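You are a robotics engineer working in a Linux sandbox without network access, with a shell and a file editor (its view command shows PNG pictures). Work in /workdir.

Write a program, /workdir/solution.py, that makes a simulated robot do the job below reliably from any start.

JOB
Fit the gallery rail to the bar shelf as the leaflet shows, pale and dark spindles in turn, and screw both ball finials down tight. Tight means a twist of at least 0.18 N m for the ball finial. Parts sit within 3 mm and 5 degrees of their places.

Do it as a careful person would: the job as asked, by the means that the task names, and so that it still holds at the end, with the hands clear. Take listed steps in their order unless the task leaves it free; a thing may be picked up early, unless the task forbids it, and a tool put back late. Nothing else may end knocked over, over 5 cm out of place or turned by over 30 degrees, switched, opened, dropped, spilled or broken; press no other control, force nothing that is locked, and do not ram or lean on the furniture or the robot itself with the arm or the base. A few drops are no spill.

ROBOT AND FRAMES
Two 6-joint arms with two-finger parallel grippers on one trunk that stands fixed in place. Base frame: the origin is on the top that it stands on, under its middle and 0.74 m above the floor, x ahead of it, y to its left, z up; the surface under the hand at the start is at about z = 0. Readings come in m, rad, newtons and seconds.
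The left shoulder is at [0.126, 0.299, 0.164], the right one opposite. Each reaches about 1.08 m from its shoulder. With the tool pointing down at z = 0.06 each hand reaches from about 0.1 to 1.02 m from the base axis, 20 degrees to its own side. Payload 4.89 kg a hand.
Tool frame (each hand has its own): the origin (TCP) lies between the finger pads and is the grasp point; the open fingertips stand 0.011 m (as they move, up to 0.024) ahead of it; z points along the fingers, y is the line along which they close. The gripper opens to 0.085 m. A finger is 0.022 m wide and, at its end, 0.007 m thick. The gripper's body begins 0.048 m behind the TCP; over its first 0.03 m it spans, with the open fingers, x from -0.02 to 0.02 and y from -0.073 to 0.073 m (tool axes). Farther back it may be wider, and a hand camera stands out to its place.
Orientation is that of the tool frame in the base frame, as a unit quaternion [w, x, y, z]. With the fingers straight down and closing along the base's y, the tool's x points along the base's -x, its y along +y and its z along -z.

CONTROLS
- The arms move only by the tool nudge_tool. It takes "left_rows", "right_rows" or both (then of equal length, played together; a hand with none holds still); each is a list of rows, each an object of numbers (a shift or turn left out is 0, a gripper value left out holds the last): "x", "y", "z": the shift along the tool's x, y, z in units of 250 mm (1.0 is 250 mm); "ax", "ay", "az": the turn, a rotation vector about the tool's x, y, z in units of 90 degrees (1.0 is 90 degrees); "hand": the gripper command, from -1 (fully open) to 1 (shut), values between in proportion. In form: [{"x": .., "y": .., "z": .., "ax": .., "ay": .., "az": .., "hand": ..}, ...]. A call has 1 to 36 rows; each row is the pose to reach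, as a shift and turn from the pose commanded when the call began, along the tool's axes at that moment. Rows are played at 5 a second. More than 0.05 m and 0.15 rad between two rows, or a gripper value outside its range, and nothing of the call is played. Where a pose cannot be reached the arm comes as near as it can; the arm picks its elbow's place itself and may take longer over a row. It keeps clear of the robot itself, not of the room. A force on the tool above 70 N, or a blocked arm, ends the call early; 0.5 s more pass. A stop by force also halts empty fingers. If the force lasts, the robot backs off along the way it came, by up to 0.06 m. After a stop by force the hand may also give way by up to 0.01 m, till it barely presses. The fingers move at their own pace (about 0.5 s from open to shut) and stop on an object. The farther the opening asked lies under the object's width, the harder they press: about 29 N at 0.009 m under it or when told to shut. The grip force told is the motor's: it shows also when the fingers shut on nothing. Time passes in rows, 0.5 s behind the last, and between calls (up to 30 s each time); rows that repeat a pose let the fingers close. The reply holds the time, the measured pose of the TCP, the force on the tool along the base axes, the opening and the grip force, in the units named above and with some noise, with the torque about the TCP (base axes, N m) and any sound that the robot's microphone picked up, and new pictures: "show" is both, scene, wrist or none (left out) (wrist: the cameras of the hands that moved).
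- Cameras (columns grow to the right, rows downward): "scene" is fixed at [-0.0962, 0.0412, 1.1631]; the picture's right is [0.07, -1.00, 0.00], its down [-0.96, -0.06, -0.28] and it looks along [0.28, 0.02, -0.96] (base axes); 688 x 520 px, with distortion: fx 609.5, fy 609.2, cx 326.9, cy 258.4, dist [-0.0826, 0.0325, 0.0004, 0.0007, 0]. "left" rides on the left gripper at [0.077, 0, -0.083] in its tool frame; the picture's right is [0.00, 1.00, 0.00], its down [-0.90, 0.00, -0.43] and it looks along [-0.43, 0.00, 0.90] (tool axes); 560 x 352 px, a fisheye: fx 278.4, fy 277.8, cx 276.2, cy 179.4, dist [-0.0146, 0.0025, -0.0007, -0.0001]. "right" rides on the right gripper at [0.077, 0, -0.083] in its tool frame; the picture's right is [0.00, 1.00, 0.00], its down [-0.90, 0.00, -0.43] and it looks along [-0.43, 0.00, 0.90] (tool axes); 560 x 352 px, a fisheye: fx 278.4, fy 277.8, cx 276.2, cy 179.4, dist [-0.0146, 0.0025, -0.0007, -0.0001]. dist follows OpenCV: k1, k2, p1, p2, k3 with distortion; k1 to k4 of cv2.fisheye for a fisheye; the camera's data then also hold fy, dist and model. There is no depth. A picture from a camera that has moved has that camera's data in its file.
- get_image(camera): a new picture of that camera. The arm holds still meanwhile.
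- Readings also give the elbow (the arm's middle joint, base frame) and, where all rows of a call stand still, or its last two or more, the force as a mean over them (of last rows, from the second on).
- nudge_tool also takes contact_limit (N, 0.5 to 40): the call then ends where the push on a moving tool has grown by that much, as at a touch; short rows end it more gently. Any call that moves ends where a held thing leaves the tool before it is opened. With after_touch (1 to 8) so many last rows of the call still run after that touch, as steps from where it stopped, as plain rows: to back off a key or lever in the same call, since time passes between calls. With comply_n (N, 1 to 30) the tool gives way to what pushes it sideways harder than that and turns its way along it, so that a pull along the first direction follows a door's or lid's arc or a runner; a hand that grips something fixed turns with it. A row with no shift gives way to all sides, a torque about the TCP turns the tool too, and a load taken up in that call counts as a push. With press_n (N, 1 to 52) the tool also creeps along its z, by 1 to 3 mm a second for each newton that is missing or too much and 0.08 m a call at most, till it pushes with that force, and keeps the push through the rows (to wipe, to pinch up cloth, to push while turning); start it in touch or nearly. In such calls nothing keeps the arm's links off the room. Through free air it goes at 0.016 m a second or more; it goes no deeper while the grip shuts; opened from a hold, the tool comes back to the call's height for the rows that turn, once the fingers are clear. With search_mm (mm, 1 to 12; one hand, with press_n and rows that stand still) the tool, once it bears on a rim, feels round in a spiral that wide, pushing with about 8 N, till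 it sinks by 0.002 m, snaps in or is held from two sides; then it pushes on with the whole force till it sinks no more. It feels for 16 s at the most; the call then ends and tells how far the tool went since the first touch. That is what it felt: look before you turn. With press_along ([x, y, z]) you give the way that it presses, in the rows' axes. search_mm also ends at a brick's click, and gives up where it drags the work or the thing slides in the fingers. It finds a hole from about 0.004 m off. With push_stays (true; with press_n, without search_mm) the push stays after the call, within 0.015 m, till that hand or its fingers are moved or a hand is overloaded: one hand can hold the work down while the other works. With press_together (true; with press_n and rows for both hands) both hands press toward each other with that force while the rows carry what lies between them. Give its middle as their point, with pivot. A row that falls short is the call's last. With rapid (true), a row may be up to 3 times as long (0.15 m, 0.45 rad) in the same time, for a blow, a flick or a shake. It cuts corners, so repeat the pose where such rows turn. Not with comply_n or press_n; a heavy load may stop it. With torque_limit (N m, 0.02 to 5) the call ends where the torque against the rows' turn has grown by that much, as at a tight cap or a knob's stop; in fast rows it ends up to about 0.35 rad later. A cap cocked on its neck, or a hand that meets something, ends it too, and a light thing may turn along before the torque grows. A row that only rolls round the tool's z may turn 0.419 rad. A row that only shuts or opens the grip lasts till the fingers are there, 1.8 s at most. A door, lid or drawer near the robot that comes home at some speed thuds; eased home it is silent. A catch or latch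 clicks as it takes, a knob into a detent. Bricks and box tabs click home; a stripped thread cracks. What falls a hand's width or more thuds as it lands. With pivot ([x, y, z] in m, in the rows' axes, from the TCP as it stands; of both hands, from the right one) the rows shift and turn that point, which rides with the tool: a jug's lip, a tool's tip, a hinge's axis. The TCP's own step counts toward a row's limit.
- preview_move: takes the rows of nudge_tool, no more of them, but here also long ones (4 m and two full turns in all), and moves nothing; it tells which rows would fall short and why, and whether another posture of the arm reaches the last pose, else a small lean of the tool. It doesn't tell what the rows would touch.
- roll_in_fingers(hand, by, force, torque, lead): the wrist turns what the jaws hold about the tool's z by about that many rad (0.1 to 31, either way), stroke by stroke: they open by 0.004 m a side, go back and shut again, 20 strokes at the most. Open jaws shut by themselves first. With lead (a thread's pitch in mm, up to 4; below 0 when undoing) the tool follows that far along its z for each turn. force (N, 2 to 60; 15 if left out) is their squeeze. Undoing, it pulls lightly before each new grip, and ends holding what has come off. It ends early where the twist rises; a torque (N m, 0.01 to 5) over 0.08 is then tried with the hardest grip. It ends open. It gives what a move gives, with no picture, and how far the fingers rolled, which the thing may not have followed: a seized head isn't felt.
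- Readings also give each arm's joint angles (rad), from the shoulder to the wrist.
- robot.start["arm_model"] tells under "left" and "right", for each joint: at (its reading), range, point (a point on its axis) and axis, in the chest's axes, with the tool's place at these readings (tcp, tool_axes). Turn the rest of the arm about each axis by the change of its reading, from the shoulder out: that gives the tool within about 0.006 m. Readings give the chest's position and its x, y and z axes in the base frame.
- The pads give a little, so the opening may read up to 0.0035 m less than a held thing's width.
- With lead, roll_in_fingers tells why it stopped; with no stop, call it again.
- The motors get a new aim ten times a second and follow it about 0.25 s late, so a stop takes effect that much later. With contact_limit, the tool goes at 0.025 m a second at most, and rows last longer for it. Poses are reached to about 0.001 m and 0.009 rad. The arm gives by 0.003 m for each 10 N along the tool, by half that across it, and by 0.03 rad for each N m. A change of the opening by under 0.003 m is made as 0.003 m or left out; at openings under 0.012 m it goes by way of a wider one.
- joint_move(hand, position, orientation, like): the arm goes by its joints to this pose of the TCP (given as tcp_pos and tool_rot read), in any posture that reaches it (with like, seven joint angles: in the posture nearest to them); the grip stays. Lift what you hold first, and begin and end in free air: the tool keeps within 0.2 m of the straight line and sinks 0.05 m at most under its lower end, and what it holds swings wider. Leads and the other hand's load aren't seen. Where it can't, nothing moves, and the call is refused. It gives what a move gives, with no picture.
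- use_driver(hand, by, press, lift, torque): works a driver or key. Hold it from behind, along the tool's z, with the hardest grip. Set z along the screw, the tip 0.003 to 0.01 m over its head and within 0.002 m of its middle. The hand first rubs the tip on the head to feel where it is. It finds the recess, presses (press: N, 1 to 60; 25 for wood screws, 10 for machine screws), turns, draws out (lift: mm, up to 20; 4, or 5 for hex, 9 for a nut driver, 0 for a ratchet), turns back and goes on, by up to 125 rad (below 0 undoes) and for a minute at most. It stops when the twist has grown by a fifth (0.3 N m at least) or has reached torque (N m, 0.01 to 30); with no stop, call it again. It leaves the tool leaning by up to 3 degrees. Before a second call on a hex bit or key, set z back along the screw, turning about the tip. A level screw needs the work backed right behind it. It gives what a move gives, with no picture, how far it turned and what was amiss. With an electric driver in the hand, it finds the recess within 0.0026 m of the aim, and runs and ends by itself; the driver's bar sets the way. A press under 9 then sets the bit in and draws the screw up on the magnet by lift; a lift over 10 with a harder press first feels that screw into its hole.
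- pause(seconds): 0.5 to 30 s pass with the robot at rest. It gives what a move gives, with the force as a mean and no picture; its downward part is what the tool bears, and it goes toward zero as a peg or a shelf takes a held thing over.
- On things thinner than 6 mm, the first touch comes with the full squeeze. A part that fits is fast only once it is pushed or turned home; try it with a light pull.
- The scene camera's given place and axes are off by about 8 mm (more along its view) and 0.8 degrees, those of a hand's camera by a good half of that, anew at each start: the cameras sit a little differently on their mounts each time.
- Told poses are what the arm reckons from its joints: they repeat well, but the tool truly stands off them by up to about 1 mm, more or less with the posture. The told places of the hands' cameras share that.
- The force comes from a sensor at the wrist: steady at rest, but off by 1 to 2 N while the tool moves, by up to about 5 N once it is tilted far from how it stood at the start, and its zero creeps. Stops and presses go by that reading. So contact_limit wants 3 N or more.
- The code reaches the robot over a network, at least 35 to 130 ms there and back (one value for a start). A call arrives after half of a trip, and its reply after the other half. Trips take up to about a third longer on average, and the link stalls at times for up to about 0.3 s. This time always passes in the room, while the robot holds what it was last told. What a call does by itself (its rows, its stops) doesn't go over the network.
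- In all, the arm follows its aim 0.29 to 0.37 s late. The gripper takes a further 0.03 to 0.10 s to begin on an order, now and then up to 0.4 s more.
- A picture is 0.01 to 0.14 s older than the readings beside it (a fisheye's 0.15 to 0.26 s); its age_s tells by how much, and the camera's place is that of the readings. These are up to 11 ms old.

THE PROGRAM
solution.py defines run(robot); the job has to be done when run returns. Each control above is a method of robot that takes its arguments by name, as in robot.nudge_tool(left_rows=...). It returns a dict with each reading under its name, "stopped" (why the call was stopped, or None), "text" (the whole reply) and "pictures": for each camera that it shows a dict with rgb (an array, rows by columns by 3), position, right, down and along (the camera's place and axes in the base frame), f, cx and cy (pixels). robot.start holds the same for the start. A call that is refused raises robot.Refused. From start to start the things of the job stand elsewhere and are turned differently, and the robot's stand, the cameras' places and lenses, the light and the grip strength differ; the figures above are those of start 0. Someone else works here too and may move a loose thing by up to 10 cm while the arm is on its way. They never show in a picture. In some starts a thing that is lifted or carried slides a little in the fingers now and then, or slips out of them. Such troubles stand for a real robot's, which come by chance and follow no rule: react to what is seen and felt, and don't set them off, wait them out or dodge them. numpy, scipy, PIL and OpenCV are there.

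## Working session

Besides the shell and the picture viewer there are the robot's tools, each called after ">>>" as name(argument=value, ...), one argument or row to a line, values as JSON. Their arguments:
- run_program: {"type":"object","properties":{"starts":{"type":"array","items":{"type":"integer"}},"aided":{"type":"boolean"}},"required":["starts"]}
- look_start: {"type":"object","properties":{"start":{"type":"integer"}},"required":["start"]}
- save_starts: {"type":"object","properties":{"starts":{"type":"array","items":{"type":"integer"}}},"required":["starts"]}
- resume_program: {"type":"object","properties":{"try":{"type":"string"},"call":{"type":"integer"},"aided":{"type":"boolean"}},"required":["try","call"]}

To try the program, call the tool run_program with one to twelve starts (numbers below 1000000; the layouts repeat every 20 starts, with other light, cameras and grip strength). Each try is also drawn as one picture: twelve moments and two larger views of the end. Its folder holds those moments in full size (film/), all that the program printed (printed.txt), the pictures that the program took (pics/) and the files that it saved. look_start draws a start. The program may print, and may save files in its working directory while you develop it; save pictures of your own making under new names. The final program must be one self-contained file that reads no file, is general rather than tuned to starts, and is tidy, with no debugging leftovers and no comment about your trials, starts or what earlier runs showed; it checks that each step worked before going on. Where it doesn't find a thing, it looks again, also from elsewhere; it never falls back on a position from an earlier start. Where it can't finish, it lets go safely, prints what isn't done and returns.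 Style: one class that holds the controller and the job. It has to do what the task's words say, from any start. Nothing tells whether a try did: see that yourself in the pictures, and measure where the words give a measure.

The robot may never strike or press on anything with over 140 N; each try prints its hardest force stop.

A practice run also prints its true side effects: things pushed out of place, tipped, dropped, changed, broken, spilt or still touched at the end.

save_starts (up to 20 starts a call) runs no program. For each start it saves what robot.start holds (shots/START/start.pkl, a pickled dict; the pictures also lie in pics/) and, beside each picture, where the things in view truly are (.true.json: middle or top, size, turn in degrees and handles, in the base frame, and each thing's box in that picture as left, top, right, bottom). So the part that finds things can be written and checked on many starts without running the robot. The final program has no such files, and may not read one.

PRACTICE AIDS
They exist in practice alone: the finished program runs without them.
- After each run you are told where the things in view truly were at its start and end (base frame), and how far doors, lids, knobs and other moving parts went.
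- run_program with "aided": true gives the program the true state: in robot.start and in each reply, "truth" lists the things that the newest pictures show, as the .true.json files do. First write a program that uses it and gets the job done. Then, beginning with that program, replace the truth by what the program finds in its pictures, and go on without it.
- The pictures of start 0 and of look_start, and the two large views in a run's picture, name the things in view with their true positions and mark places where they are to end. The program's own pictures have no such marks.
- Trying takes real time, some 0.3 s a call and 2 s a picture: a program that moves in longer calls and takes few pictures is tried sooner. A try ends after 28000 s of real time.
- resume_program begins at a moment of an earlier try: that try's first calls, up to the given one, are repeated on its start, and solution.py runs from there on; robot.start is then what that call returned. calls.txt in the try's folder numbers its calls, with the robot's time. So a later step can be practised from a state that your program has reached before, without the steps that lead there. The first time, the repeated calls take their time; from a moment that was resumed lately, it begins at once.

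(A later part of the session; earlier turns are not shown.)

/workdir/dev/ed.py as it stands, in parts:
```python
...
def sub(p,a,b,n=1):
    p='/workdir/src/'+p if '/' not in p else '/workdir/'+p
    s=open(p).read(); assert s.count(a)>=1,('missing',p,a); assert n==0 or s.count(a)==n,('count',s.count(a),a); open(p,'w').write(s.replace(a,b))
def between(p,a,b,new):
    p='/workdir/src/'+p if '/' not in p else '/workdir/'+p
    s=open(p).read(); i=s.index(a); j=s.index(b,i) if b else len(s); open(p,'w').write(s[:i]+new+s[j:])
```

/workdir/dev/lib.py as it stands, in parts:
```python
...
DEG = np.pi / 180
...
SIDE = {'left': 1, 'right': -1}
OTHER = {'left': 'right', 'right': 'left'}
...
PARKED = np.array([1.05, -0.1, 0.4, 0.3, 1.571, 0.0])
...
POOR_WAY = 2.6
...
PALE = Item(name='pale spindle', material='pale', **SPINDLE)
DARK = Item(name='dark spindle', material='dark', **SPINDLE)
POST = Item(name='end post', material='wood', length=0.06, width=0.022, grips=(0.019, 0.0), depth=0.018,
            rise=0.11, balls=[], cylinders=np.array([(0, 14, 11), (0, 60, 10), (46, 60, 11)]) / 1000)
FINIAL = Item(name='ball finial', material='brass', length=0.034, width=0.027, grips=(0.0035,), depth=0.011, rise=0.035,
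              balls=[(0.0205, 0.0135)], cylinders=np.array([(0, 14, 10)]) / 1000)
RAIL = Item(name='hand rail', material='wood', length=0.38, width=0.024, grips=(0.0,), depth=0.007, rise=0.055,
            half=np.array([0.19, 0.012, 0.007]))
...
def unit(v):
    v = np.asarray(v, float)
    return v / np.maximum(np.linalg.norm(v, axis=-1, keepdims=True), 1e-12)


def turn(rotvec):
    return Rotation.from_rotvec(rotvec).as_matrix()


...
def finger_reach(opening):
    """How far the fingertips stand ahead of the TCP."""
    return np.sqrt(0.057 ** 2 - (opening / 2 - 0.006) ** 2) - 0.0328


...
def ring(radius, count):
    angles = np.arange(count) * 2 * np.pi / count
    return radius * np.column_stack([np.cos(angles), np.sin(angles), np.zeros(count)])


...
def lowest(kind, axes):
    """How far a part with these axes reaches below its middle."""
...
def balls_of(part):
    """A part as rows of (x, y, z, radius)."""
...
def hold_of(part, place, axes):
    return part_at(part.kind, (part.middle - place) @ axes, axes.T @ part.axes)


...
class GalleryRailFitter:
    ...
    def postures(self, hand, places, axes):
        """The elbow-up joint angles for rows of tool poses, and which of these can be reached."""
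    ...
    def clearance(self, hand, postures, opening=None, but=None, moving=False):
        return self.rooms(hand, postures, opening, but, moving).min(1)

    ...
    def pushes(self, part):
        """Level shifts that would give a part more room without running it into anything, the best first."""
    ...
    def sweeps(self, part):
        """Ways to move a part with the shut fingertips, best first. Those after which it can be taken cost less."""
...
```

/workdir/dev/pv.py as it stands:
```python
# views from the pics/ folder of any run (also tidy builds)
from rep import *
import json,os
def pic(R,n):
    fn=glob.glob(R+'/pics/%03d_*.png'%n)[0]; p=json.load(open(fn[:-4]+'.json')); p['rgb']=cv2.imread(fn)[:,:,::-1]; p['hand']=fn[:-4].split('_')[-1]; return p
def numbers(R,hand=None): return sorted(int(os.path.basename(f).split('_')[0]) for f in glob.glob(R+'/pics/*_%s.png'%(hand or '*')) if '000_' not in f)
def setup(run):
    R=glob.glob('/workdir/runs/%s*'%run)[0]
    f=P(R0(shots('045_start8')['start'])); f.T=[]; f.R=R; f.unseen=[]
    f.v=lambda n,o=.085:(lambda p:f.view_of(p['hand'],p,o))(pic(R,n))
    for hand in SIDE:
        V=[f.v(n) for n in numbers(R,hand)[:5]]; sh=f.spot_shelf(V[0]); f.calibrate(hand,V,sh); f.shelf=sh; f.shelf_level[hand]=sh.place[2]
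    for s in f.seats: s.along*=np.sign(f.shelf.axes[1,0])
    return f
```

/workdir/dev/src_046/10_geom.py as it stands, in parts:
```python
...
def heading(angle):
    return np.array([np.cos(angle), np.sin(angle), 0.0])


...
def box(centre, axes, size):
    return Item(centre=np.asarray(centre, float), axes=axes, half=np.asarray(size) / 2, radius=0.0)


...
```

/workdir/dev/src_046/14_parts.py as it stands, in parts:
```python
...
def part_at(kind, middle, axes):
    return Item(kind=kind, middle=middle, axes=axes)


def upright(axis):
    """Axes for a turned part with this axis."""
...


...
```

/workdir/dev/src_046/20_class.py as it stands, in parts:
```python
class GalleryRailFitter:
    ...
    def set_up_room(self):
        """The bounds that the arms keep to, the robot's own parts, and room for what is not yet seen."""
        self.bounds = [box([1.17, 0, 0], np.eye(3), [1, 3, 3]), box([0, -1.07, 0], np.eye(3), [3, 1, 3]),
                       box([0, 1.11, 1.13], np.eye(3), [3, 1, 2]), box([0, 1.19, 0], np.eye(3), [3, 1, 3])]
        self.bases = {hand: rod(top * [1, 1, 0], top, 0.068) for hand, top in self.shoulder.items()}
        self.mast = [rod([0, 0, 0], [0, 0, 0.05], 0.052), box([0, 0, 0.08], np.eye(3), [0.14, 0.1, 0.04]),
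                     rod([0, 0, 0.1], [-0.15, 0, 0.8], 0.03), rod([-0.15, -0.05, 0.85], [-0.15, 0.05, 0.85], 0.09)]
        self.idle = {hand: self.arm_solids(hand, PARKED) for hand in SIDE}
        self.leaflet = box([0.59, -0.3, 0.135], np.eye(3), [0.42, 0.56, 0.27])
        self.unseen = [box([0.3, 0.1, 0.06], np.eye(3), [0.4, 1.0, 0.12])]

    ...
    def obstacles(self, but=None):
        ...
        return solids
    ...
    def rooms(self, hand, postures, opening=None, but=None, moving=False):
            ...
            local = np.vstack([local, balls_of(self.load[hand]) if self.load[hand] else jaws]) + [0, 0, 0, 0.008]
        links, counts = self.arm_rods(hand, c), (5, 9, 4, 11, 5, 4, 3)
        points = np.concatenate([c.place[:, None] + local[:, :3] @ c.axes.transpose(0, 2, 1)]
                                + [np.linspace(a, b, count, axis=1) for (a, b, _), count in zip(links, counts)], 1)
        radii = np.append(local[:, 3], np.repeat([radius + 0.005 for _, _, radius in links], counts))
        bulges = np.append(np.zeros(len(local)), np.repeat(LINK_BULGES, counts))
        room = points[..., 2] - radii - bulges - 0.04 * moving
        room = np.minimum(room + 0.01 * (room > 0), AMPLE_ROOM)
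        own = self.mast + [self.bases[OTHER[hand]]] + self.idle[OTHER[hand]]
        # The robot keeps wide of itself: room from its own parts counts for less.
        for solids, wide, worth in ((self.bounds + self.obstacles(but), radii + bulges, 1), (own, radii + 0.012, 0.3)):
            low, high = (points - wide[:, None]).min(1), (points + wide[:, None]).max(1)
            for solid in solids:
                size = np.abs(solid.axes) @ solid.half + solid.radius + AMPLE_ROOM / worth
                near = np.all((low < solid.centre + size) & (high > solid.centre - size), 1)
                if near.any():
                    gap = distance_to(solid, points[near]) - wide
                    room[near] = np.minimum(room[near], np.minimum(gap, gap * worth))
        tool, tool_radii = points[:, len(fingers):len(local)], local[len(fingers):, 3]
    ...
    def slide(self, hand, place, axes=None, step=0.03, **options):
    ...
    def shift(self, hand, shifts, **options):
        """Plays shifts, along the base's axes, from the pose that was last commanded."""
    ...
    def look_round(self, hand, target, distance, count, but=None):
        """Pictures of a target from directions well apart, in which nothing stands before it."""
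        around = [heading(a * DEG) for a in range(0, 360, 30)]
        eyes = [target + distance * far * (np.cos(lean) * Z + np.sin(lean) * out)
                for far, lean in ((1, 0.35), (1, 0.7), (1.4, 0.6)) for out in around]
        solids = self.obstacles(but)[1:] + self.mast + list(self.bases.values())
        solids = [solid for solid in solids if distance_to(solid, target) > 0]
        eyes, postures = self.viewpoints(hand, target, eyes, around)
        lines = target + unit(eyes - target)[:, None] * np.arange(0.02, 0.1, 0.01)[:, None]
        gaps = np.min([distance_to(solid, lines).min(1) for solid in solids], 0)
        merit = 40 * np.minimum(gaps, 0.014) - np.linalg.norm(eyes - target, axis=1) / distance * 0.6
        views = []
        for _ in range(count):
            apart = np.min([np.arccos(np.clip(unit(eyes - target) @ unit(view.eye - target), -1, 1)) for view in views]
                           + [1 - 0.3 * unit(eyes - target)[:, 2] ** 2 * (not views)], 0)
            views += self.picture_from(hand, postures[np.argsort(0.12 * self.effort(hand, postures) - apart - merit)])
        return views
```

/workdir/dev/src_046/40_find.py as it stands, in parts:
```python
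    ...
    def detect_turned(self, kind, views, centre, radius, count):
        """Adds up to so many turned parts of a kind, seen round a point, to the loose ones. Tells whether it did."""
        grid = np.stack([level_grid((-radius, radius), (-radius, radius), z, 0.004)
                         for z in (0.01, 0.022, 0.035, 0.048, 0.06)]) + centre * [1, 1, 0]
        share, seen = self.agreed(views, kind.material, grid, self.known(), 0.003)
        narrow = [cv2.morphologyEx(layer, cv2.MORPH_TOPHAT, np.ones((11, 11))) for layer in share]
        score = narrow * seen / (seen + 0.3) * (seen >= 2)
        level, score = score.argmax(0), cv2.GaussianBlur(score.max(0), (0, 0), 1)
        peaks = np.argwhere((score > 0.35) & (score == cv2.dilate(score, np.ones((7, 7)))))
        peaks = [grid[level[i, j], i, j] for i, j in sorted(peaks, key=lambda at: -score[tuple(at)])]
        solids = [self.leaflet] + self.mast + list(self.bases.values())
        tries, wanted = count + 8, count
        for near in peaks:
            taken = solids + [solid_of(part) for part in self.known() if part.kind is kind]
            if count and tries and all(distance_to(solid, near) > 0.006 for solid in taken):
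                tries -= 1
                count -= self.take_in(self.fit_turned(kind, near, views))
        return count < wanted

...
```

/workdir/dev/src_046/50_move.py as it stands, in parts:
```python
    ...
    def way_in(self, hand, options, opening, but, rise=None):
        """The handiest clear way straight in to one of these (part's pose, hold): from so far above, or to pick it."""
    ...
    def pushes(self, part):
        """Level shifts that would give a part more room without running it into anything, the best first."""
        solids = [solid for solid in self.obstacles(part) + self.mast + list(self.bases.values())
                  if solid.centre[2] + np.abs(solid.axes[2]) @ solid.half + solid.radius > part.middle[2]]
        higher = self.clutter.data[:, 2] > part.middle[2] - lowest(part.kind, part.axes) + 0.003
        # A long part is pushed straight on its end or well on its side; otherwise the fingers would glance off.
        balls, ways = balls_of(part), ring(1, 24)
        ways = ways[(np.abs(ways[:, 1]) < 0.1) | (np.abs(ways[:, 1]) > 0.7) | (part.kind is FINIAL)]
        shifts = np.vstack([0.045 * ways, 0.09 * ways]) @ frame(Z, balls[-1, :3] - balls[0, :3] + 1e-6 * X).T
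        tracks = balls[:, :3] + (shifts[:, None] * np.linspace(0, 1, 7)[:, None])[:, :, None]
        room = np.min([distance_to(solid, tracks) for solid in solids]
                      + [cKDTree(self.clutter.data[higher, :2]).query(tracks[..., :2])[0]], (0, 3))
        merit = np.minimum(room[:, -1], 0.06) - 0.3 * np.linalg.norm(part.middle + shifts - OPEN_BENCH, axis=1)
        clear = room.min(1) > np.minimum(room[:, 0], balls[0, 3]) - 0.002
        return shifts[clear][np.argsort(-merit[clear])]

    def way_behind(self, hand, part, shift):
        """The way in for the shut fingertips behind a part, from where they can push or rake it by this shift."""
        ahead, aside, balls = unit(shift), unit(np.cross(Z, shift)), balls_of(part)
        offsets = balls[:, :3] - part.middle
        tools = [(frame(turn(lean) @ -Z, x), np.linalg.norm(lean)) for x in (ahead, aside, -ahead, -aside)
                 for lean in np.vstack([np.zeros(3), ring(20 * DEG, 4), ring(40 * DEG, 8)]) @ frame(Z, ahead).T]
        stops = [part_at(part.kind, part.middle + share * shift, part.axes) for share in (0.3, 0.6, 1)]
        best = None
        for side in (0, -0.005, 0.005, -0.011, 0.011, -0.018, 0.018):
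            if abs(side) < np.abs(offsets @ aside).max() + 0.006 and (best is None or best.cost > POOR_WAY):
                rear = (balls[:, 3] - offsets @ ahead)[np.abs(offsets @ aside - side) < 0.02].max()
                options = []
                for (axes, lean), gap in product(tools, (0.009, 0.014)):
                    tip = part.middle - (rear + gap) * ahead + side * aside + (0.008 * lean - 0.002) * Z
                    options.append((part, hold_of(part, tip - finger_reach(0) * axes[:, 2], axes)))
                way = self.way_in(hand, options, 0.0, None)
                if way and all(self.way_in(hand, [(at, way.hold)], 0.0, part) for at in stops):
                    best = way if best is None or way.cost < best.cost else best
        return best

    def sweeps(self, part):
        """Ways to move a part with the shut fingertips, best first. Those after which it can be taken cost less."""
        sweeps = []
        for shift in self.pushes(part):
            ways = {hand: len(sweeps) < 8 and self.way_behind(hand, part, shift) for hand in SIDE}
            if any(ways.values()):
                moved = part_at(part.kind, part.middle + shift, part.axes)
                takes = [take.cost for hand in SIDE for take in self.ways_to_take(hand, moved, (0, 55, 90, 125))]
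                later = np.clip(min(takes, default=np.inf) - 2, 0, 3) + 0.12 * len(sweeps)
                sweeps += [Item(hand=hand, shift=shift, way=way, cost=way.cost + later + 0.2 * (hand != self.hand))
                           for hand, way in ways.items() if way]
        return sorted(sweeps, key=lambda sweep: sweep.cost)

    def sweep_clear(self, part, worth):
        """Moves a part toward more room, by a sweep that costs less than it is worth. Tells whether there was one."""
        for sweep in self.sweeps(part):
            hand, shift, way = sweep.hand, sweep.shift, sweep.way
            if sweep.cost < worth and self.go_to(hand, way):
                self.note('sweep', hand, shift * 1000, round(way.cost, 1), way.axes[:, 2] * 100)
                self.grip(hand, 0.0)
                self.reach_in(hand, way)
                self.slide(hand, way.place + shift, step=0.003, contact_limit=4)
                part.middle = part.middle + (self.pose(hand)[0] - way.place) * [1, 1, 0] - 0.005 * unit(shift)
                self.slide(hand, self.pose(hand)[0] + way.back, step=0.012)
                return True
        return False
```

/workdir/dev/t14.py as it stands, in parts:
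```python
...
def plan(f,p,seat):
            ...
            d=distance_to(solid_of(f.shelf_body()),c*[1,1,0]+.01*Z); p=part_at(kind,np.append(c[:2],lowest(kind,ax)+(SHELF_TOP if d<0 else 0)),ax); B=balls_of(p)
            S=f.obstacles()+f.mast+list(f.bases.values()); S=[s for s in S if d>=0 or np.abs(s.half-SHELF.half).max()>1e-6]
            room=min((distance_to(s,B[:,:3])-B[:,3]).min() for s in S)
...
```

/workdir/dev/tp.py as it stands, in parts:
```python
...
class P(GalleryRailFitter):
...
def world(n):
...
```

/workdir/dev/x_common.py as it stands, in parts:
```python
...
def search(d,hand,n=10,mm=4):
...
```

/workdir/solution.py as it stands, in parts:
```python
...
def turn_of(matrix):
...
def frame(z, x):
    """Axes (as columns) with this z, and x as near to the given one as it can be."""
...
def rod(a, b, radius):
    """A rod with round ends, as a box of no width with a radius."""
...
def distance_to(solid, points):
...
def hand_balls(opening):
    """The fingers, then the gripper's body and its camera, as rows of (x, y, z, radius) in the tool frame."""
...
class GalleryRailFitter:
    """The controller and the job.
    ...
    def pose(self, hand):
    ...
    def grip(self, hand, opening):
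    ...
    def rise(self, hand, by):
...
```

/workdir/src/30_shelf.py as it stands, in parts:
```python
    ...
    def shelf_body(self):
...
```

View /workdir/v/a.png

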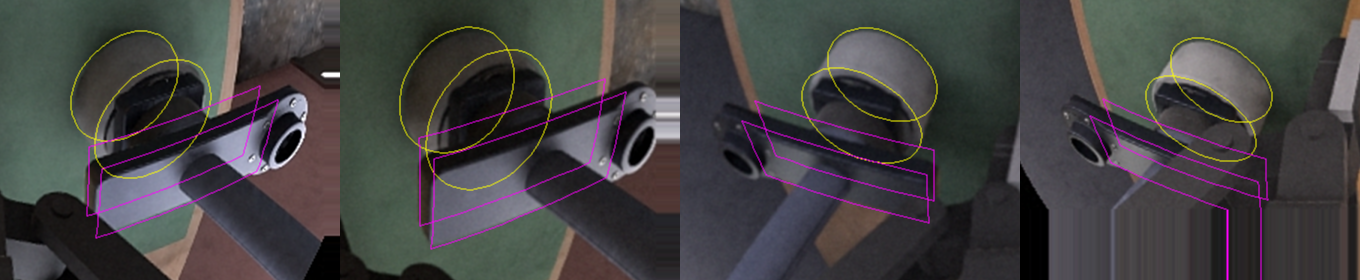

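```bash
cd /workdir/dev && cat > t35.py <<'E'
from pv import *
import time,sys
P.quiet=True
f=setup('046_start818')
for h in SIDE: f.state[h+'_joint angles']=np.insert(PARKED,2,0)
f.leaflet=box([0.59,-0.35,0.135],np.eye(3),[0.2,0.44,0.27])
for s in f.seats[:2]: s.filled=True
seat=f.seats[2]
from t14 import plan
for name,mast in (('old',f.mast),('new',[f.mast[0],box([-0.02,0,0.1],np.eye(3),[0.18,0.056,0.02])]+f.mast[2:])):
    f.mast=mast
    p=part_at(PALE,np.array([.065,.001,.009]),upright(heading(-94*DEG)-.04*Z)); f.loose=[p]
    t=time.time(); print(name,len(f.pushes(p)),[(w.hand,(w.shift*1000).round(),round(w.cost,1)) for w in f.sweeps(p)][:4],plan(f,p,seat),time.time()-t)
E
python t35.py; sed -n '/^def balls_of/,/^def is_good/p' ../src/14_parts.py; sed -n 28,45p ../src/10_geom.py; grep -h "NOT ARRIVED\|NOTE" ../runs/0[34]*/log.txt | grep -v thud | cut -c1-260 | head
```

```text
old 13 [] STUCK 7.690473794937134
new 13 [] STUCK 7.740384101867676
def balls_of(part):
    """A part as rows of (x, y, z, radius)."""
    solid = solid_of(part)
    long = np.argmax(solid.half)
    radius = solid.radius + np.sort(solid.half)[1]
    stops = np.linspace(-1, 1, int(solid.half[long] / 0.007) + 2) * solid.half[long]
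    return np.column_stack([solid.centre + stops[:, None] * solid.axes[:, long], np.full(len(stops), radius)])


def spins_of(part):
    """All the ways to give the axes of a part as it lies."""
    if hasattr(part.kind, 'half'):
        return [part_at(part.kind, part.middle, part.axes * [k, k, 1]) for k in (1, -1)]
    ends = (1, -1) if part.kind is POST and tilt_of(part.axes) > 45 * DEG else (1,)
    return [part_at(part.kind, part.middle, spun) for end in ends
            for spun in frame(end * part.axes[:, 2], Z + 1e-3 * X) @ turn(np.arange(0, 360, 15)[:, None] * DEG * Z)]


def tool_for(part, hold):
    """The tool's pose with a part in this pose, where hold is the part's pose in the tool frame."""
    axes = part.axes @ hold.axes.T
    return part.middle - axes @ hold.middle, axes


def carried(hold, place, axes):
    return part_at(hold.kind, place + axes @ hold.middle, axes @ hold.axes)


def hold_of(part, place, axes):
    return part_at(part.kind, (part.middle - place) @ axes, axes.T @ part.axes)


def pinched(part, lean, grip, shallow=0.0):
    """How to hold a part with the tool leaning so from its z: deep in the fingers, but with them off its ground.

    Where that leaves only a corner of the pads, the part is kept as far from their side as from their end.
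    """
    kind = part.kind
    axes = (turn(lean * Y) * [-1, 1, -1]).T
    down = -(part.axes @ axes.T)[2]
    depths = np.linspace(1 - shallow, 0.2, 40) * kind.depth
    asides = np.clip(down[0] / 0.3, -1, 1) * np.maximum(0.011 - depths, 0)
    drops = depths * down[2] + 0.011 * abs(down[0]) - asides * down[0] + (kind.width / 2 + 0.012) * abs(down[1])
    best = np.argmax(np.append(drops[:-1] < lowest(kind, part.axes) + grip * part.axes[2, 2] - 0.0024, True))
    pad = np.array([asides[best], 0, finger_reach(kind.width) - depths[best]])
    return part_at(kind, pad - grip * axes[:, 2], axes)


def graspable(part):
    """A part as it is to be gripped: a rail that stands on its narrow side is gripped across its thickness."""
    if part.kind is RAIL and abs(part.axes[2, 1]) > abs(part.axes[2, 2]):
        return part_at(RAIL_ON_EDGE, part.middle, part.axes @ turn(-np.sign(part.axes[2, 1]) * np.pi / 2 * X))
    return part


def resting(kind, spot, how):
    """Poses in which to leave a part at a spot: 1 ready to be fitted, 2 lying, 3 leaning so that it sinks down."""
    if hasattr(kind, 'half'):
        rolls = () if how > 1 else (0,) if kind is RAIL else (-48, 48)
        turns = [frame(Z, Y) @ turn(roll * DEG * X) for roll in rolls]
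    elif how == 1:
        turns = [np.eye(3)] * (kind in (POST, FINIAL))
    else:
        tilt = (55 if how == 3 else 81 if kind is FINIAL else 90) * DEG
        turns = [turn(yaw * DEG * Z) @ turn(tilt * Y) for yaw in (90, 270, 135, 225, 45, 315, 180, 0)]
    return [part_at(kind, np.append(spot[:2], lowest(kind, axes)), axes) for axes in turns]


def slant_cost(axes):
    """What it costs that the tool slants from pointing straight down."""
    slant = np.pi - tilt_of(axes)
    return 0.5 * slant * (1 + slant)


def is_good(move):
def box(centre, axes, size):
    return Item(centre=np.asarray(centre, float), axes=axes, half=np.asarray(size) / 2, radius=0.0)


def rod(a, b, radius):
    """A rod with round ends, as a box of no width with a radius."""
    a, b = np.asarray(a, float), np.asarray(b, float)
    along = b - a + 1e-9 * Z
    return Item(centre=(a + b) / 2, axes=frame(along, np.array([0.6, 0.7, 0.1])),
                half=Z * np.linalg.norm(along) / 2, radius=radius)


def distance_to(solid, points):
    over = np.abs((points - solid.centre) @ solid.axes) - solid.half
    x, y, z = np.moveaxis(over, -1, 0)
    outside = np.sqrt(np.maximum(x, 0) ** 2 + np.maximum(y, 0) ** 2 + np.maximum(z, 0) ** 2)
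    return outside + np.minimum(np.maximum(np.maximum(x, y), z), 0) - solid.radius

[287 781 #77] NOT ARRIVED left [ 56.2 -16.5 130.   96.   96.8 -93.2] [ 95.7  -2.7 135.8 107.9 132.4  -2.2] ['taken']
[287 781 #77] NOT ARRIVED left [ 54.9  -7.7 124.5  91.9  95.8 -66.2] [ 95.7  -2.7 135.8 107.9 132.4  -2.2] ['taken']
[287 781 #77] NOT ARRIVED left [ 50.4  -1.8 120.8  88.4  93.4 -42.2] [ 95.7  -2.7 135.8 107.9 132.4  -2.2] ['taken']
[287 781 #77] NOT ARRIVED left [ 50.1   0.1 118.5  82.2  92.6 -97.6] [ 95.7  -2.7 135.8 107.9 132.4  -2.2] ['taken']
[287 781 #77] NOT ARRIVED left [ 56.2 -16.5 130.   96.   96.8 -93.2] [ 95.7  -2.7 135.8 107.9 132.4  -2.2] ['taken']
[287 781 #77] NOT ARRIVED left [ 54.9  -7.7 124.5  91.9  95.8 -66.2] [ 95.7  -2.7 135.8 107.9 132.4  -2.2] ['taken']
[357 998 #98] NOT ARRIVED right [ 69.1  13.   99.  100.6  93.9 161.5] [ 69.7  13.3  98.5 100.6  92.9 163.6] ['the left upper arm leant on something, up to 10 N', 'head pan, tilt: [0.284, 1.147]']
[324 918 #88] NOTE right hand out of reach, approached as far as the arm can: row 19 (row 19: the arm would meet the robot's body
[334 872 #91] NOT ARRIVED right [60.2 -5.7 22.9 17.2 90.   0. ] [58.8 -7.8 25.7 18.5 89.9 -1.5] []
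[77 227 #25] NOTE right hand out of reach, approached as far as the arm can: row 22 (row 22: the arm would meet the robot's body
```

```bash
cd /workdir/dev; cat > t36.py <<'E'
from pv import *
import time,sys
P.quiet=True
f=setup('046_start818')
for h in SIDE: f.state[h+'_joint angles']=np.insert(PARKED,2,0)
f.leaflet=box([0.59,-0.35,0.135],np.eye(3),[0.2,0.44,0.27])
for s in f.seats[:2]: s.filled=True
f.mast=[f.mast[0],box([-0.02,0,0.1],np.eye(3),[0.18,0.056,0.02])]+f.mast[2:]
A=Rotation.random(40000,random_state=0).as_matrix(); A=A[A[:,2,2]<-.47]
for tip in ((.068,.058),(.07,.03),(.075,.0),(.062,-.058),(.07,-.03),(.05,.045),(.045,-.045),(.09,0),(.1,.04)):
  for h in SIDE:
    pl=np.append(tip,.011)-finger_reach(0)*A[:,:,2]
    q,ok=f.postures(h,pl,A); c=np.full(len(A),-1.); c[ok]=f.clearance(h,q[ok],0.0)
    b=np.argmax(c-.0001*(1+A[:,2,2])); print(tip,h,ok.sum(),(c>0).sum(),'best %.1f'%(c[b]*1000),'z',A[b,:,2].round(2),'x',A[b,:,0].round(2))
E
python t36.py
```

```text
(0.068, 0.058) left 8152 471 best 5.8 z [-0.61 -0.5  -0.62] x [-0.78  0.22  0.59]
(0.068, 0.058) right 10086 1145 best 6.3 z [-0.22 -0.74 -0.63] x [ 0.63 -0.6   0.49]
(0.07, 0.03) left 8621 194 best 1.8 z [-0.62 -0.54 -0.57] x [-0.65 -0.06  0.76]
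(0.07, 0.03) right 9794 518 best 2.2 z [-0.3  -0.64 -0.71] x [-0.33  0.76 -0.56]
(0.075, 0.0) left 9140 65 best 0.9 z [-0.57 -0.45 -0.69] x [-0.82  0.26  0.51]
(0.075, 0.0) right 9212 78 best 1.2 z [-0.41 -0.67 -0.62] x [-0.22 -0.59  0.78]
(0.062, -0.058) left 10033 769 best 5.0 z [-0.28  0.62 -0.73] x [-0.62 -0.7  -0.36]
(0.062, -0.058) right 8230 156 best 4.4 z [-0.36  0.41 -0.83] x [-0.48 -0.85 -0.21]
(0.07, -0.03) left 9762 306 best 2.1 z [-0.27  0.63 -0.73] x [-0.41 -0.76 -0.5 ]
(0.07, -0.03) right 8685 45 best 1.2 z [-0.28  0.43 -0.86] x [-0.1   0.87  0.48]
(0.05, 0.045) left 8347 0 best -0.0 z [-0.58 -0.55 -0.6 ] x [-0.7   0.71  0.01]
(0.05, 0.045) right 10046 0 best -0.0 z [-0.33 -0.81 -0.48] x [ 0.51 -0.58  0.63]
(0.045, -0.045) left 10000 0 best -3.2 z [-0.51  0.68 -0.53] x [-0.73 -0.66 -0.15]
(0.045, -0.045) right 8422 0 best -4.5 z [-0.49  0.44 -0.75] x [-0.69 -0.72  0.02]
(0.09, 0) left 9158 104 best 4.7 z [-0.41 -0.55 -0.73] x [-0.91  0.22  0.35]
(0.09, 0) right 9220 149 best 4.7 z [-0.41 -0.55 -0.73] x [-0.91  0.22  0.35]
(0.1, 0.04) left 8498 416 best 9.7 z [-0.4  -0.5  -0.77] x [-0.9   0.04  0.44]
(0.1, 0.04) right 10011 920 best 10.4 z [-0.22 -0.67 -0.71] x [-0.89 -0.16  0.43]
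```

```bash
cd /workdir/dev && cat > e14.py <<'E'
def run(robot):
    f = GalleryRailFitter.__new__(GalleryRailFitter); f.robot = robot; f.state = dict(robot.start); h = 'right'
    f.aim = {h: f.pose(h)}; f.opening = {h: .03}
    f.rise(h, 0.06); f.grip(h, 0.0)
    B = np.vstack(hand_balls(0.0)); foot = rod([0, 0, -.1], [0, 0, 0.05], 0.05); plate = box([-0.02, 0, 0.1], np.eye(3), [0.18, 0.05, 0.014])
    def probe(z, x, a, b):
        A = frame(np.array(z, float), np.array(x, float)); place, axes = f.aim[h]
        P = [np.array(t) - finger_reach(0) * A[:, 2] for t in [np.add(a, [.02, .02, .12])] + list(np.linspace(a, b, 30))]
        rows = [dict(zip(('x', 'y', 'z', 'ax', 'ay', 'az'), map(float, (*(axes.T @ (p - place) / .25), *(turn_of(axes.T @ A) / (np.pi / 2)))))) for p in P]
        t = robot.preview_move(right_rows=rows)['text']
        import re
        m = re.search(r'rows? (\d+)', t); k = int(m.group(1)) - 1 if m else 30; k = min(k, 30); W = P[k] + B[:, :3] @ A.T
        print(z, x, 'row', k, 'tip', ((P[k] + finger_reach(0) * A[:, 2]) * 1000).round(), 'foot %.1f plate %.1f' % tuple(1000 * (distance_to(s, W) - B[:, 3]).min() for s in (foot, plate)), t[:170] if probe.n < 2 else ''); probe.n += 1
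    probe.n = 0
    for z, x in (([-.3, -.64, -.71], [-.33, .76, -.56]), ([-.41, -.67, -.62], [-.22, -.59, .78]), ([-.57, -.45, -.69], [-.82, .26, .51])):
        probe(z, x, (.07, .07, .011), (.03, .03, .011)); probe(z, x, (.075, .06, .011), (.075, -.04, .011))
    probe([0, 0, -1], [1, 0, 0], (.16, 0, .011), (.08, 0, .011)); probe([0, 0, -1], [0, 1, 0], (.04, .13, .011), (.04, .05, .011))
    probe([0, 0, -1], [1, 0, 0], (.06, 0, .17), (.06, 0, .1))
E
cat ../src/[0-8]*.py e14.py > ../solution.py
```

```text
(no output)
```

>>> resume_program(
  try="046_start818",
  call=180,
)

```text
start 818: the program ran to its end; ended at 503 s after 11 calls; force stops 0; side effects: none; picture: runs/051_start818/film.png
truly, at the start (base frame, m): bar shelf middle [0.228, 0.041, 0.06], turned -91.0 degrees; pale spindle middle [0.253, 0.447, 0.053], turned -91.0 degrees; dark spindle middle [0.313, 0.445, 0.053], turned -91.0 degrees; pale spindle middle [0.252, 0.397, 0.053], turned -91.0 degrees; dark spindle middle [0.312, 0.395, 0.053], turned -91.0 degrees; pale spindle middle [0.251, 0.347, 0.053], turned -91.0 degrees; dark spindle middle [0.311, 0.345, 0.053], turned -91.0 degrees; pale spindle middle [0.25, 0.297, 0.053], turned -91.0 degrees; end post middle [0.368, -0.167, 0.011], turned -15.0 degrees; end post middle [0.251, -0.215, 0.039], turned -28.0 degrees; hand rail middle [0.425, 0.408, 0.017], turned 103.0 degrees; ball finial middle [0.237, -0.289, 0.022], turned 131.0 degrees; ball finial middle [0.32, -0.35, 0.013], turned -96.0 degrees; rail rest middle [0.395, 0.375, 0.007], turned -91.0 degrees; gallery rail leaflet middle [0.557, -0.349, 0.133], turned -89.0 degrees; spindle block middle [0.281, 0.371, 0.011], turned -91.0 degrees
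truly, at the end (base frame, m): bar shelf middle [0.229, 0.041, 0.06], turned -92.0 degrees; pale spindle middle [0.065, 0.001, 0.009], turned -4.0 degrees; dark spindle middle [0.313, 0.445, 0.053], turned -91.0 degrees; pale spindle middle [0.172, 0.001, 0.066], turned -31.0 degrees; dark spindle middle [0.312, 0.395, 0.053], turned -91.0 degrees; pale spindle middle [0.197, 0.16, 0.043], turned -119.0 degrees; dark spindle middle [0.311, 0.345, 0.053], turned -91.0 degrees; pale spindle middle [0.17, -0.083, 0.066], turned 28.0 degrees; end post middle [0.368, -0.167, 0.011], turned -15.0 degrees; end post middle [0.251, -0.215, 0.039], turned -28.0 degrees; hand rail middle [0.425, 0.408, 0.017], turned 103.0 degrees; ball finial middle [0.237, -0.289, 0.022], turned 131.0 degrees; ball finial middle [0.32, -0.35, 0.013], turned -96.0 degrees; spindle block middle [0.281, 0.371, 0.011], turned -91.0 degrees; rail rest middle [0.395, 0.375, 0.007], turned -91.0 degrees
[-0.3, -0.64, -0.71] [-0.33, 0.76, -0.56] row 0 tip [ 90.  90. 131.] foot 99.0 plate 68.1 right hand would fall short: row 1, 2, 3, 4, 5, 6, 7, 8, 9, 10, 11, 12, 13, 14, 15, 16, 17, 18, 19, 20, 21, 22, 23, 24, 25, 26, 27, 28, 29, 30, 31 (row 1: joint 6 at its 
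[-0.3, -0.64, -0.71] [-0.33, 0.76, -0.56] row 0 tip [ 95.  80. 131.] foot 95.8 plate 61.6 right hand would fall short: row 1, 2, 3, 4, 5, 6, 7, 8, 9, 10, 11, 12, 13, 14, 15, 16, 17, 18, 19, 20, 21, 22, 23, 24, 25, 26, 27, 28, 29, 30, 31 (row 1: joint 6 at its 
[-0.41, -0.67, -0.62] [-0.22, -0.59, 0.78] row 27 tip [34. 34. 11.] foot -8.4 plate 30.6 
[-0.41, -0.67, -0.62] [-0.22, -0.59, 0.78] row 30 tip [ 75. -40.  11.] foot 14.0 plate 5.6 
[-0.57, -0.45, -0.69] [-0.82, 0.26, 0.51] row 25 tip [37. 37. 11.] foot -4.1 plate 2.4 
[-0.57, -0.45, -0.69] [-0.82, 0.26, 0.51] row 30 tip [ 75. -40.  11.] foot 24.3 plate 3.1 
[0, 0, -1] [1, 0, 0] row 30 tip [80.  0. 11.] foot 12.4 plate -15.0 
[0, 0, -1] [0, 1, 0] row 0 tip [ 60. 150. 131.] foot 121.1 plate 116.8 
[0, 0, -1] [1, 0, 0] row 30 tip [ 60.   0. 100.] foot 21.0 plate -7.5
```

```bash
cd /workdir/dev; grep -n "self.mast\|self.bases" ../src/*.py | cut -c1-170; python - <<'E'
from ed import sub,between
sub('20_class.py','''        self.mast = [rod([0, 0, 0], [0, 0, 0.05], 0.052), box([0, 0, 0.08], np.eye(3), [0.14, 0.1, 0.04]),
                     rod([0, 0, 0.1], [-0.15, 0, 0.8], 0.03), rod([-0.15, -0.05, 0.85], [-0.15, 0.05, 0.85], 0.09)]
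''','''        self.mast_foot = [rod([0, 0, 0], [0, 0, 0.055], 0.053), box([-0.02, 0, 0.1], np.eye(3), [0.19, 0.06, 0.026])]
        self.mast = [rod([0, 0, 0.1], [-0.15, 0, 0.8], 0.03), rod([-0.15, -0.05, 0.85], [-0.15, 0.05, 0.85], 0.09)]
        self.stand = self.mast_foot + self.mast + list(self.bases.values())
''')
sub('20_class.py','self.obstacles(but)[1:] + self.mast + list(self.bases.values())','self.obstacles(but)[1:] + self.stand')
sub('40_find.py','[self.leaflet] + self.mast + list(self.bases.values())','[self.leaflet] + self.stand')
sub('50_move.py','self.obstacles(part) + self.mast + list(self.bases.values())','self.obstacles(part) + self.stand')
sub('20_class.py','''        own = self.mast + [self.bases[OTHER[hand]]] + self.idle[OTHER[hand]]
''','''        things = self.bounds + self.mast_foot + self.obstacles(but)
        own = self.mast + [self.bases[OTHER[hand]]] + self.idle[OTHER[hand]]
''')
sub('20_class.py','((self.bounds + self.obstacles(but), radii + bulges, 1),','((things, radii + bulges, 1),')
between('50_move.py','    def way_behind(','    def sweeps(','''    def way_behind(self, hand, part, shift):
        """The way in for the shut fingertips behind a part, from where they can push or rake it by this shift.

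        They meet the part with a flat side if they can, and else with a corner.
        """
        ahead, aside, balls = unit(shift), unit(np.cross(Z, shift)), balls_of(part)
        offsets, facing = balls[:, :3] - part.middle, frame(Z, ahead)
        leans = turn(np.vstack([np.zeros(3), ring(20 * DEG, 4), ring(37 * DEG, 8), ring(50 * DEG, 12)]))
        flat, skew = (facing @ np.vstack([frame(-leans[..., 2], x) for x in ring(1, 8)[k::2]]) for k in (0, 1))
        best = None
        for tools, side in product((flat, skew), (0, -0.005, 0.005, -0.011, 0.011, -0.018, 0.018)):
            if abs(side) < np.abs(offsets @ aside).max() + 0.006 and (best is None or best.cost > POOR_WAY):
                rear = (balls[:, 3] - offsets @ ahead)[np.abs(offsets @ aside - side) < 0.02].max()
                axes, gaps = np.vstack([tools, tools]), np.repeat([0.009, 0.014], len(tools))
                tips = np.column_stack(np.broadcast_arrays(-rear - gaps, side, np.abs(axes[:, 2]) @ [0.011, 0.007, 0]))
                places = part.middle - 0.0025 * Z + tips @ facing.T - finger_reach(0) * axes[..., 2]
                for share in (1, 0, 0.5, 0.75, 0.25):
                    postures, clear = self.postures(hand, places + share * shift, axes)
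                    clear[clear] = self.clearance(hand, postures[clear], 0.0, part if share else None) > 0
                    places, axes = places[clear], axes[clear]
                way = self.way_in(hand, [(part, hold_of(part, *pose)) for pose in zip(places, axes)], 0.0, None)
                best = way if way and (best is None or way.cost < best.cost) else best
        return best

''')
sub('50_move.py','''                self.slide(hand, self.pose(hand)[0] + way.back, step=0.012)
                return True
''','''                # Where there is no room above, the fingers go back the way they came.
                out = self.way_in(hand, [(part, hold_of(part, *self.pose(hand)))], 0.0, part) or way
                self.slide(hand, out.place, step=0.008)
                self.slide(hand, out.place + out.back, step=0.012)
                return True
''')
E
bash mk.sh job.py; sed -i 's/f.mast+list(f.bases.values())/f.stand/' t14.py; cat > t35.py <<'E'
from pv import *
import time,sys
P.quiet=True
f=setup('046_start818')
for h in SIDE: f.state[h+'_joint angles']=np.insert(PARKED,2,0)
f.leaflet=box([0.59,-0.35,0.135],np.eye(3),[0.2,0.44,0.27])
for s in f.seats[:2]: s.filled=True
seat=f.seats[2]
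from t14 import plan
p=part_at(PALE,np.array([.065,.001,.009]),upright(heading(-94*DEG)-.04*Z)); f.loose=[p]
t=time.time(); print(len(f.pushes(p)),[(w.hand,(w.shift*1000).round(),round(w.cost,1)) for w in f.sweeps(p)][:4],plan(f,p,seat),time.time()-t)
E
python t35.py; nproc
```

```text
../src/20_class.py:109:        self.bases = {hand: rod(top * [1, 1, 0], top, 0.068) for hand, top in self.shoulder.items()}
../src/20_class.py:110:        self.mast = [rod([0, 0, 0], [0, 0, 0.05], 0.052), box([0, 0, 0.08], np.eye(3), [0.14, 0.1, 0.04]),
../src/20_class.py:154:        own = self.mast + [self.bases[OTHER[hand]]] + self.idle[OTHER[hand]]
../src/20_class.py:165:        gaps = [room[:, :len(local)], distance_to(self.bases[hand], tool) - tool_radii - 0.015]
../src/20_class.py:395:        solids = self.obstacles(but)[1:] + self.mast + list(self.bases.values())
../src/40_find.py:29:        solids = [self.leaflet] + self.mast + list(self.bases.values())
../src/50_move.py:243:        solids = [solid for solid in self.obstacles(part) + self.mast + list(self.bases.values())
13 [('right', array([ 30., -34.,   0.]), np.float64(1.8)), ('left', array([34., 30.,  0.]), np.float64(2.4)), ('left', array([ -3., -45.,   0.]), np.float64(2.8)), ('left', array([ 30., -34.,   0.]), np.float64(2.8))] push r [ 30. -34.]; take l 1.2/2.2 16.063929319381714
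2
```

```bash
cd /workdir/dev && cat > t37.py <<'E'
# recoverability of parts behind the shelf (kinematic only)
from tp import *
from t14 import plan
rng=np.random.default_rng(int(sys.argv[1])); N=int(sys.argv[2])
for n in map(int,sys.argv[3:]):
    f=world(n); f.hand='right'; all_=sorted(f.loose,key=lambda p:-abs(p.middle[1]))
    for k in range(N):
        step=rng.choice([0,1,2,3,4,5,6,6,7,8,10,11])
        for i,s in enumerate(f.seats): s.filled=i<step
        seat=f.seats[step]; kind=seat.kind; f.loose=[]
        for K in (PALE,DARK,POST,RAIL,FINIAL):
            f.loose+=[p for p in all_ if p.kind is K][:max(sum(s.kind is K and not s.filled for s in f.seats)-(K is kind),0)]
        while True:
            c=np.array([rng.uniform(-.03,.15),rng.uniform(-.2,.26),0])
            ax=upright(heading(rng.uniform(0,6.28) if rng.random()<.5 else rng.choice([1,3])*np.pi/2+rng.normal(0,.1))+Z*(.16 if kind is FINIAL else -.04 if kind is not POST else 0))
            p=part_at(kind,np.append(c[:2],lowest(kind,ax)),ax); B=balls_of(p)
            room=min((distance_to(s,B[:,:3])-B[:,3]).min() for s in f.obstacles()+f.stand)
            if 0<room<(.006 if k%3 else .1): break
        f.loose.append(p); t=time.time()
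        print(n,'edge %d'%(1000*(f.shelf_body().middle[0]-.08)),kind.name.split()[-1][:4],step,np.round(p.middle[:2]*1000),'yaw %d'%(np.arctan2(ax[1,2],ax[0,2])/DEG),plan(f,p,seat),'%.0fs'%(time.time()-t),flush=True)
E
(OMP_NUM_THREADS=1 timeout 560 python t37.py 1 5 0 2 5 7 > /tmp/a.txt 2>&1 &  OMP_NUM_THREADS=1 timeout 560 python t37.py 2 5 8 10 15 18 > /tmp/b.txt 2>&1; wait); cat /tmp/a.txt /tmp/b.txt | sed 's/\. / /g; s/\.\]/]/g; s/  */ /g' | cut -c1-170
```

```text
0 edge 171 spin 5 [ 141 -134] yaw -84 aside ball finial [460 100]; take l 1.4/2.7 6s
0 edge 171 fini 10 [ 7 -79] yaw 97 take l 1.1/5.9 4s
0 edge 171 spin 3 [148 149] yaw -129 take l 1.3/5.1 2s
0 edge 171 spin 6 [145 -69] yaw 93 push r [ 3 -45]; push r [ 3 -45]; take l 1.5/4.8 27s
0 edge 171 post 7 [136 106] yaw 159 take r 1.9/4.3 3s
2 edge 103 spin 2 [ 84 -25] yaw 94 STUCK 2s
2 edge 103 spin 1 [39 82] yaw 36 take r 0.7/3.8 3s
2 edge 103 spin 4 [56 94] yaw -4 take r 1.8/5.0 2s
2 edge 103 fini 11 [ 24 174] yaw 98 take r 0.5/4.5 2s
2 edge 103 spin 4 [ 111 -191] yaw 111 take l 1.0/4.2 2s
5 edge 107 fini 10 [ 35 206] yaw -157 take l 1.5/4.0 1s
5 edge 107 spin 6 [66 1] yaw 95 push l [-4 45]; take r 1.5/2.5 4s
5 edge 107 spin 2 [ 39 -91] yaw -82 take l 1.7/3.2 1s
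5 edge 107 fini 11 [-15 99] yaw -157 take r 1.5/5.9 2s
5 edge 107 spin 6 [65 5] yaw -91 STUCK 2s
7 edge 84 post 8 [ 60 -155] yaw 99 take l 1.8/4.2 1s
7 edge 84 post 8 [ 64 168] yaw 92 push r [-2 45]; push l [ 2 -45]; push r [-2 45]; push l [ 2 -45]; push r [-2 45]; push l [ 2 -45]; push r [-2 45]; ENDLESS 74s
7 edge 84 spin 1 [ 136 -167] yaw -9 take l 0.4/3.6 2s
7 edge 84 spin 2 [ -4 248] yaw -39 take r 1.6/2.6 1s
7 edge 84 fini 10 [ 57 -51] yaw -85 push l [-16 -89]; take l 2.0/4.4 3s
8 edge 134 fini 10 [88 59] yaw 155 take r 2.2/5.0 1s
8 edge 134 spin 3 [ 113 -176] yaw -80 take l 0.5/4.3 2s
8 edge 134 fini 11 [40 62] yaw -102 push r [43 14]; take r 1.6/6.0 11s
8 edge 134 post 7 [ 23 100] yaw 91 take r 1.9/4.4 1s
8 edge 134 spin 1 [ 1 68] yaw -163 take r 2.2/5.3 2s
10 edge 99 fini 11 [ 64 -51] yaw -86 push l [ 9 44]; STUCK 7s
10 edge 99 spin 3 [55 63] yaw -83 take l 1.7/4.9 2s
10 edge 99 fini 11 [51 53] yaw -83 push r [-35 28]; take r 1.2/5.4 8s
10 edge 99 post 7 [ 39 173] yaw -120 take r 0.4/5.2 5s
10 edge 99 post 8 [ 136 -147] yaw -92 take l 1.9/4.4 2s
15 edge 120 fini 10 [ 36 116] yaw 148 take r 1.7/4.0 1s
15 edge 120 post 8 [ 35 -78] yaw -91 take l 1.3/4.1 2s
15 edge 120 spin 6 [ 79 244] yaw 105 take r 1.9/5.6 2s
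15 edge 120 spin 5 [ 41 233] yaw -147 take l 1.7/3.0 1s
15 edge 120 spin 2 [118 -69] yaw -92 STUCK 6s
18 edge 147 spin 5 [86 15] yaw 83 take r 1.8/2.5 1s
18 edge 147 spin 1 [71 62] yaw -160 take r 0.8/4.0 2s
18 edge 147 fini 11 [135 246] yaw -82 push r [-42 -17]; take l 2.5/4.7 5s
18 edge 147 spin 3 [100 200] yaw 94 take r 0.1/3.0 2s
18 edge 147 fini 11 [126 34] yaw -22 push r [-28 -35]; push r [ 17 -42]; push l [ 5 -45]; push l [-28 -35]; take l 2.2/4.9 30s
```

```bash
cd /workdir/dev && cat > t38.py <<'E'
from tp import *
from t14 import plan
A=Rotation.random(12000,random_state=0).as_matrix(); A=A[A[:,2,2]<-.47]
def case(n,step,xy,yaw):
    f=world(n); f.hand='right'; all_=sorted(f.loose,key=lambda p:-abs(p.middle[1]))
    for i,s in enumerate(f.seats): s.filled=i<step
    seat=f.seats[step]; kind=seat.kind; f.loose=[]
    for K in (PALE,DARK,POST,RAIL,FINIAL):
        f.loose+=[p for p in all_ if p.kind is K][:max(sum(s.kind is K and not s.filled for s in f.seats)-(K is kind),0)]
    ax=upright(heading(yaw*DEG)+Z*(.16 if kind is FINIAL else -.04 if kind is not POST else 0))
    p=part_at(kind,np.append(np.array(xy)/1000,lowest(kind,ax)),ax); f.loose.append(p); return f,p,seat
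CASES=[(15,2,(118,-69),-92),(2,2,(84,-25),94),(5,6,(65,5),-91),(7,8,(64,168),92),(10,11,(73,-7),-86)]
if __name__=='__main__':
  for c in CASES:
    f,p,seat=case(*c); print(c,'pushes',(f.pushes(p)[:,:2]*1000).round().astype(int).tolist()[:10]); B=balls_of(p)
    for e in (0,-1):
        tip=B[e,:3]+unit(B[e,:3]-p.middle)*(B[0,3]+.01); tip[2]=.012; r=[]
        for h in SIDE:
            q,ok=f.postures(h,tip-finger_reach(0)*A[:,:,2],A); cc=np.full(len(A),-1.); cc[ok]=f.clearance(h,q[ok],0.0,p); b=np.argmax(cc); r+=[h[0],(cc>0).sum(),round(cc[b]*1000,1),A[b,:,2].round(2)]
        print('   ',(tip*1000).round(),*r)
E
python t38.py
```

```text
(15, 2, (118, -69), -92) pushes [[-33, -31], [-31, 33], [-40, -21], [-66, -61], [-38, 24], [-44, -10], [-43, 13], [-45, 2], [-2, -45], [-3, -90]]
    [120. -15.  12.] l 3 1.7 [ 0.4   0.71 -0.58] r 1 0.9 [ 0.39  0.57 -0.72]
    [ 116. -123.   12.] l 258 13.9 [ 0.22  0.38 -0.9 ] r 239 18.0 [ 0.46  0.15 -0.87]
(2, 2, (84, -25), 94) pushes [[-6, 90], [-3, 45], [3, -45]]
    [ 88. -79.  12.] l 21 2.3 [ 0.56  0.44 -0.7 ] r 64 5.4 [ 0.59  0.26 -0.76]
    [80. 29. 12.] l 10 6.1 [ 0.08 -0.42 -0.9 ] r 61 7.8 [ 0.09 -0.64 -0.76]
(5, 6, (65, 5), -91) pushes [[2, 90], [-2, -90], [1, 45], [-1, -45]]
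    [66. 59. 12.] l 45 10.9 [ 0.58 -0.54 -0.61] r 85 10.2 [-0.05 -0.57 -0.82]
    [ 64. -49.  12.] l 133 12.1 [-0.07  0.63 -0.77] r 23 7.7 [ 0.5   0.53 -0.68]
(7, 8, (64, 168), 92) pushes [[-43, -13], [-45, -2], [-38, -24], [-44, 10], [-31, -33], [-40, 21], [-66, 61], [-86, -26], [-79, 42], [-90, -3]]
    [ 66. 125.  12.] l 315 12.1 [ 0.84 -0.02 -0.55] r 123 5.2 [ 0.33 -0.36 -0.87]
    [ 62. 211.  12.] l 306 7.8 [ 0.78  0.3  -0.56] r 28 2.7 [ 0.27 -0.02 -0.96]
(10, 11, (73, -7), -86) pushes [[-6, 90], [-29, 85], [-3, 45], [9, 44], [-9, -44], [-39, -81], [-17, -88], [-15, 43], [-20, -40]]
    [71. 24. 12.] l 0 -4.3 [ 0.21 -0.5  -0.84] r 12 5.5 [ 0.06 -0.76 -0.65]
    [ 75. -38.  12.] l 4 2.7 [ 0.38  0.6  -0.7 ] r 4 2.8 [ 0.5   0.53 -0.68]
```

```bash
cd /workdir/dev && python - <<'E'
from ed import sub,between
sub('50_move.py','''        leans = turn(np.vstack([np.zeros(3), ring(20 * DEG, 4), ring(37 * DEG, 8), ring(50 * DEG, 12)]))
''','''        leans = turn(np.vstack([ring(lean * DEG, n) for lean, n in ((0, 1), (20, 4), (35, 8), (48, 16), (59, 16))]))
''')
E
bash mk.sh job.py; cat > t39.py <<'E'
from t38 import *
for c in CASES:
    f,p,seat=case(*c); t=time.time(); print(c,[(w.hand[0],*(w.shift[:2]*1000).round().astype(int).tolist(),round(float(w.cost),1)) for w in f.sweeps(p)][:5],plan(f,p,seat),round(time.time()-t),flush=True)
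E
python t39.py
```

```text
(15, 2, (118, -69), -92) [('l', -2, -45, 3.1), ('r', -2, -45, 3.9)] push l [ -2. -45.]; push l [ -2. -45.]; take l 0.5/3.7 33
(2, 2, (84, -25), 94) [] STUCK 3
(5, 6, (65, 5), -91) [('r', -1, -45, 3.3)] push r [ -1. -45.]; take l 2.1/4.5 7
(7, 8, (64, 168), 92) [('r', -2, 45, 4.4), ('l', -2, 45, 5.2), ('l', 2, -45, 5.9), ('l', 3, -90, 7.2)] push r [-2. 45.]; push l [  2. -45.]; push r [-2. 45.]; push l [  3. -90.]; push r [  2. -45.]; push r [-2. 45.]; push r [  2. -45.]; ENDLESS 103
(10, 11, (73, -7), -86) [] STUCK 7
```

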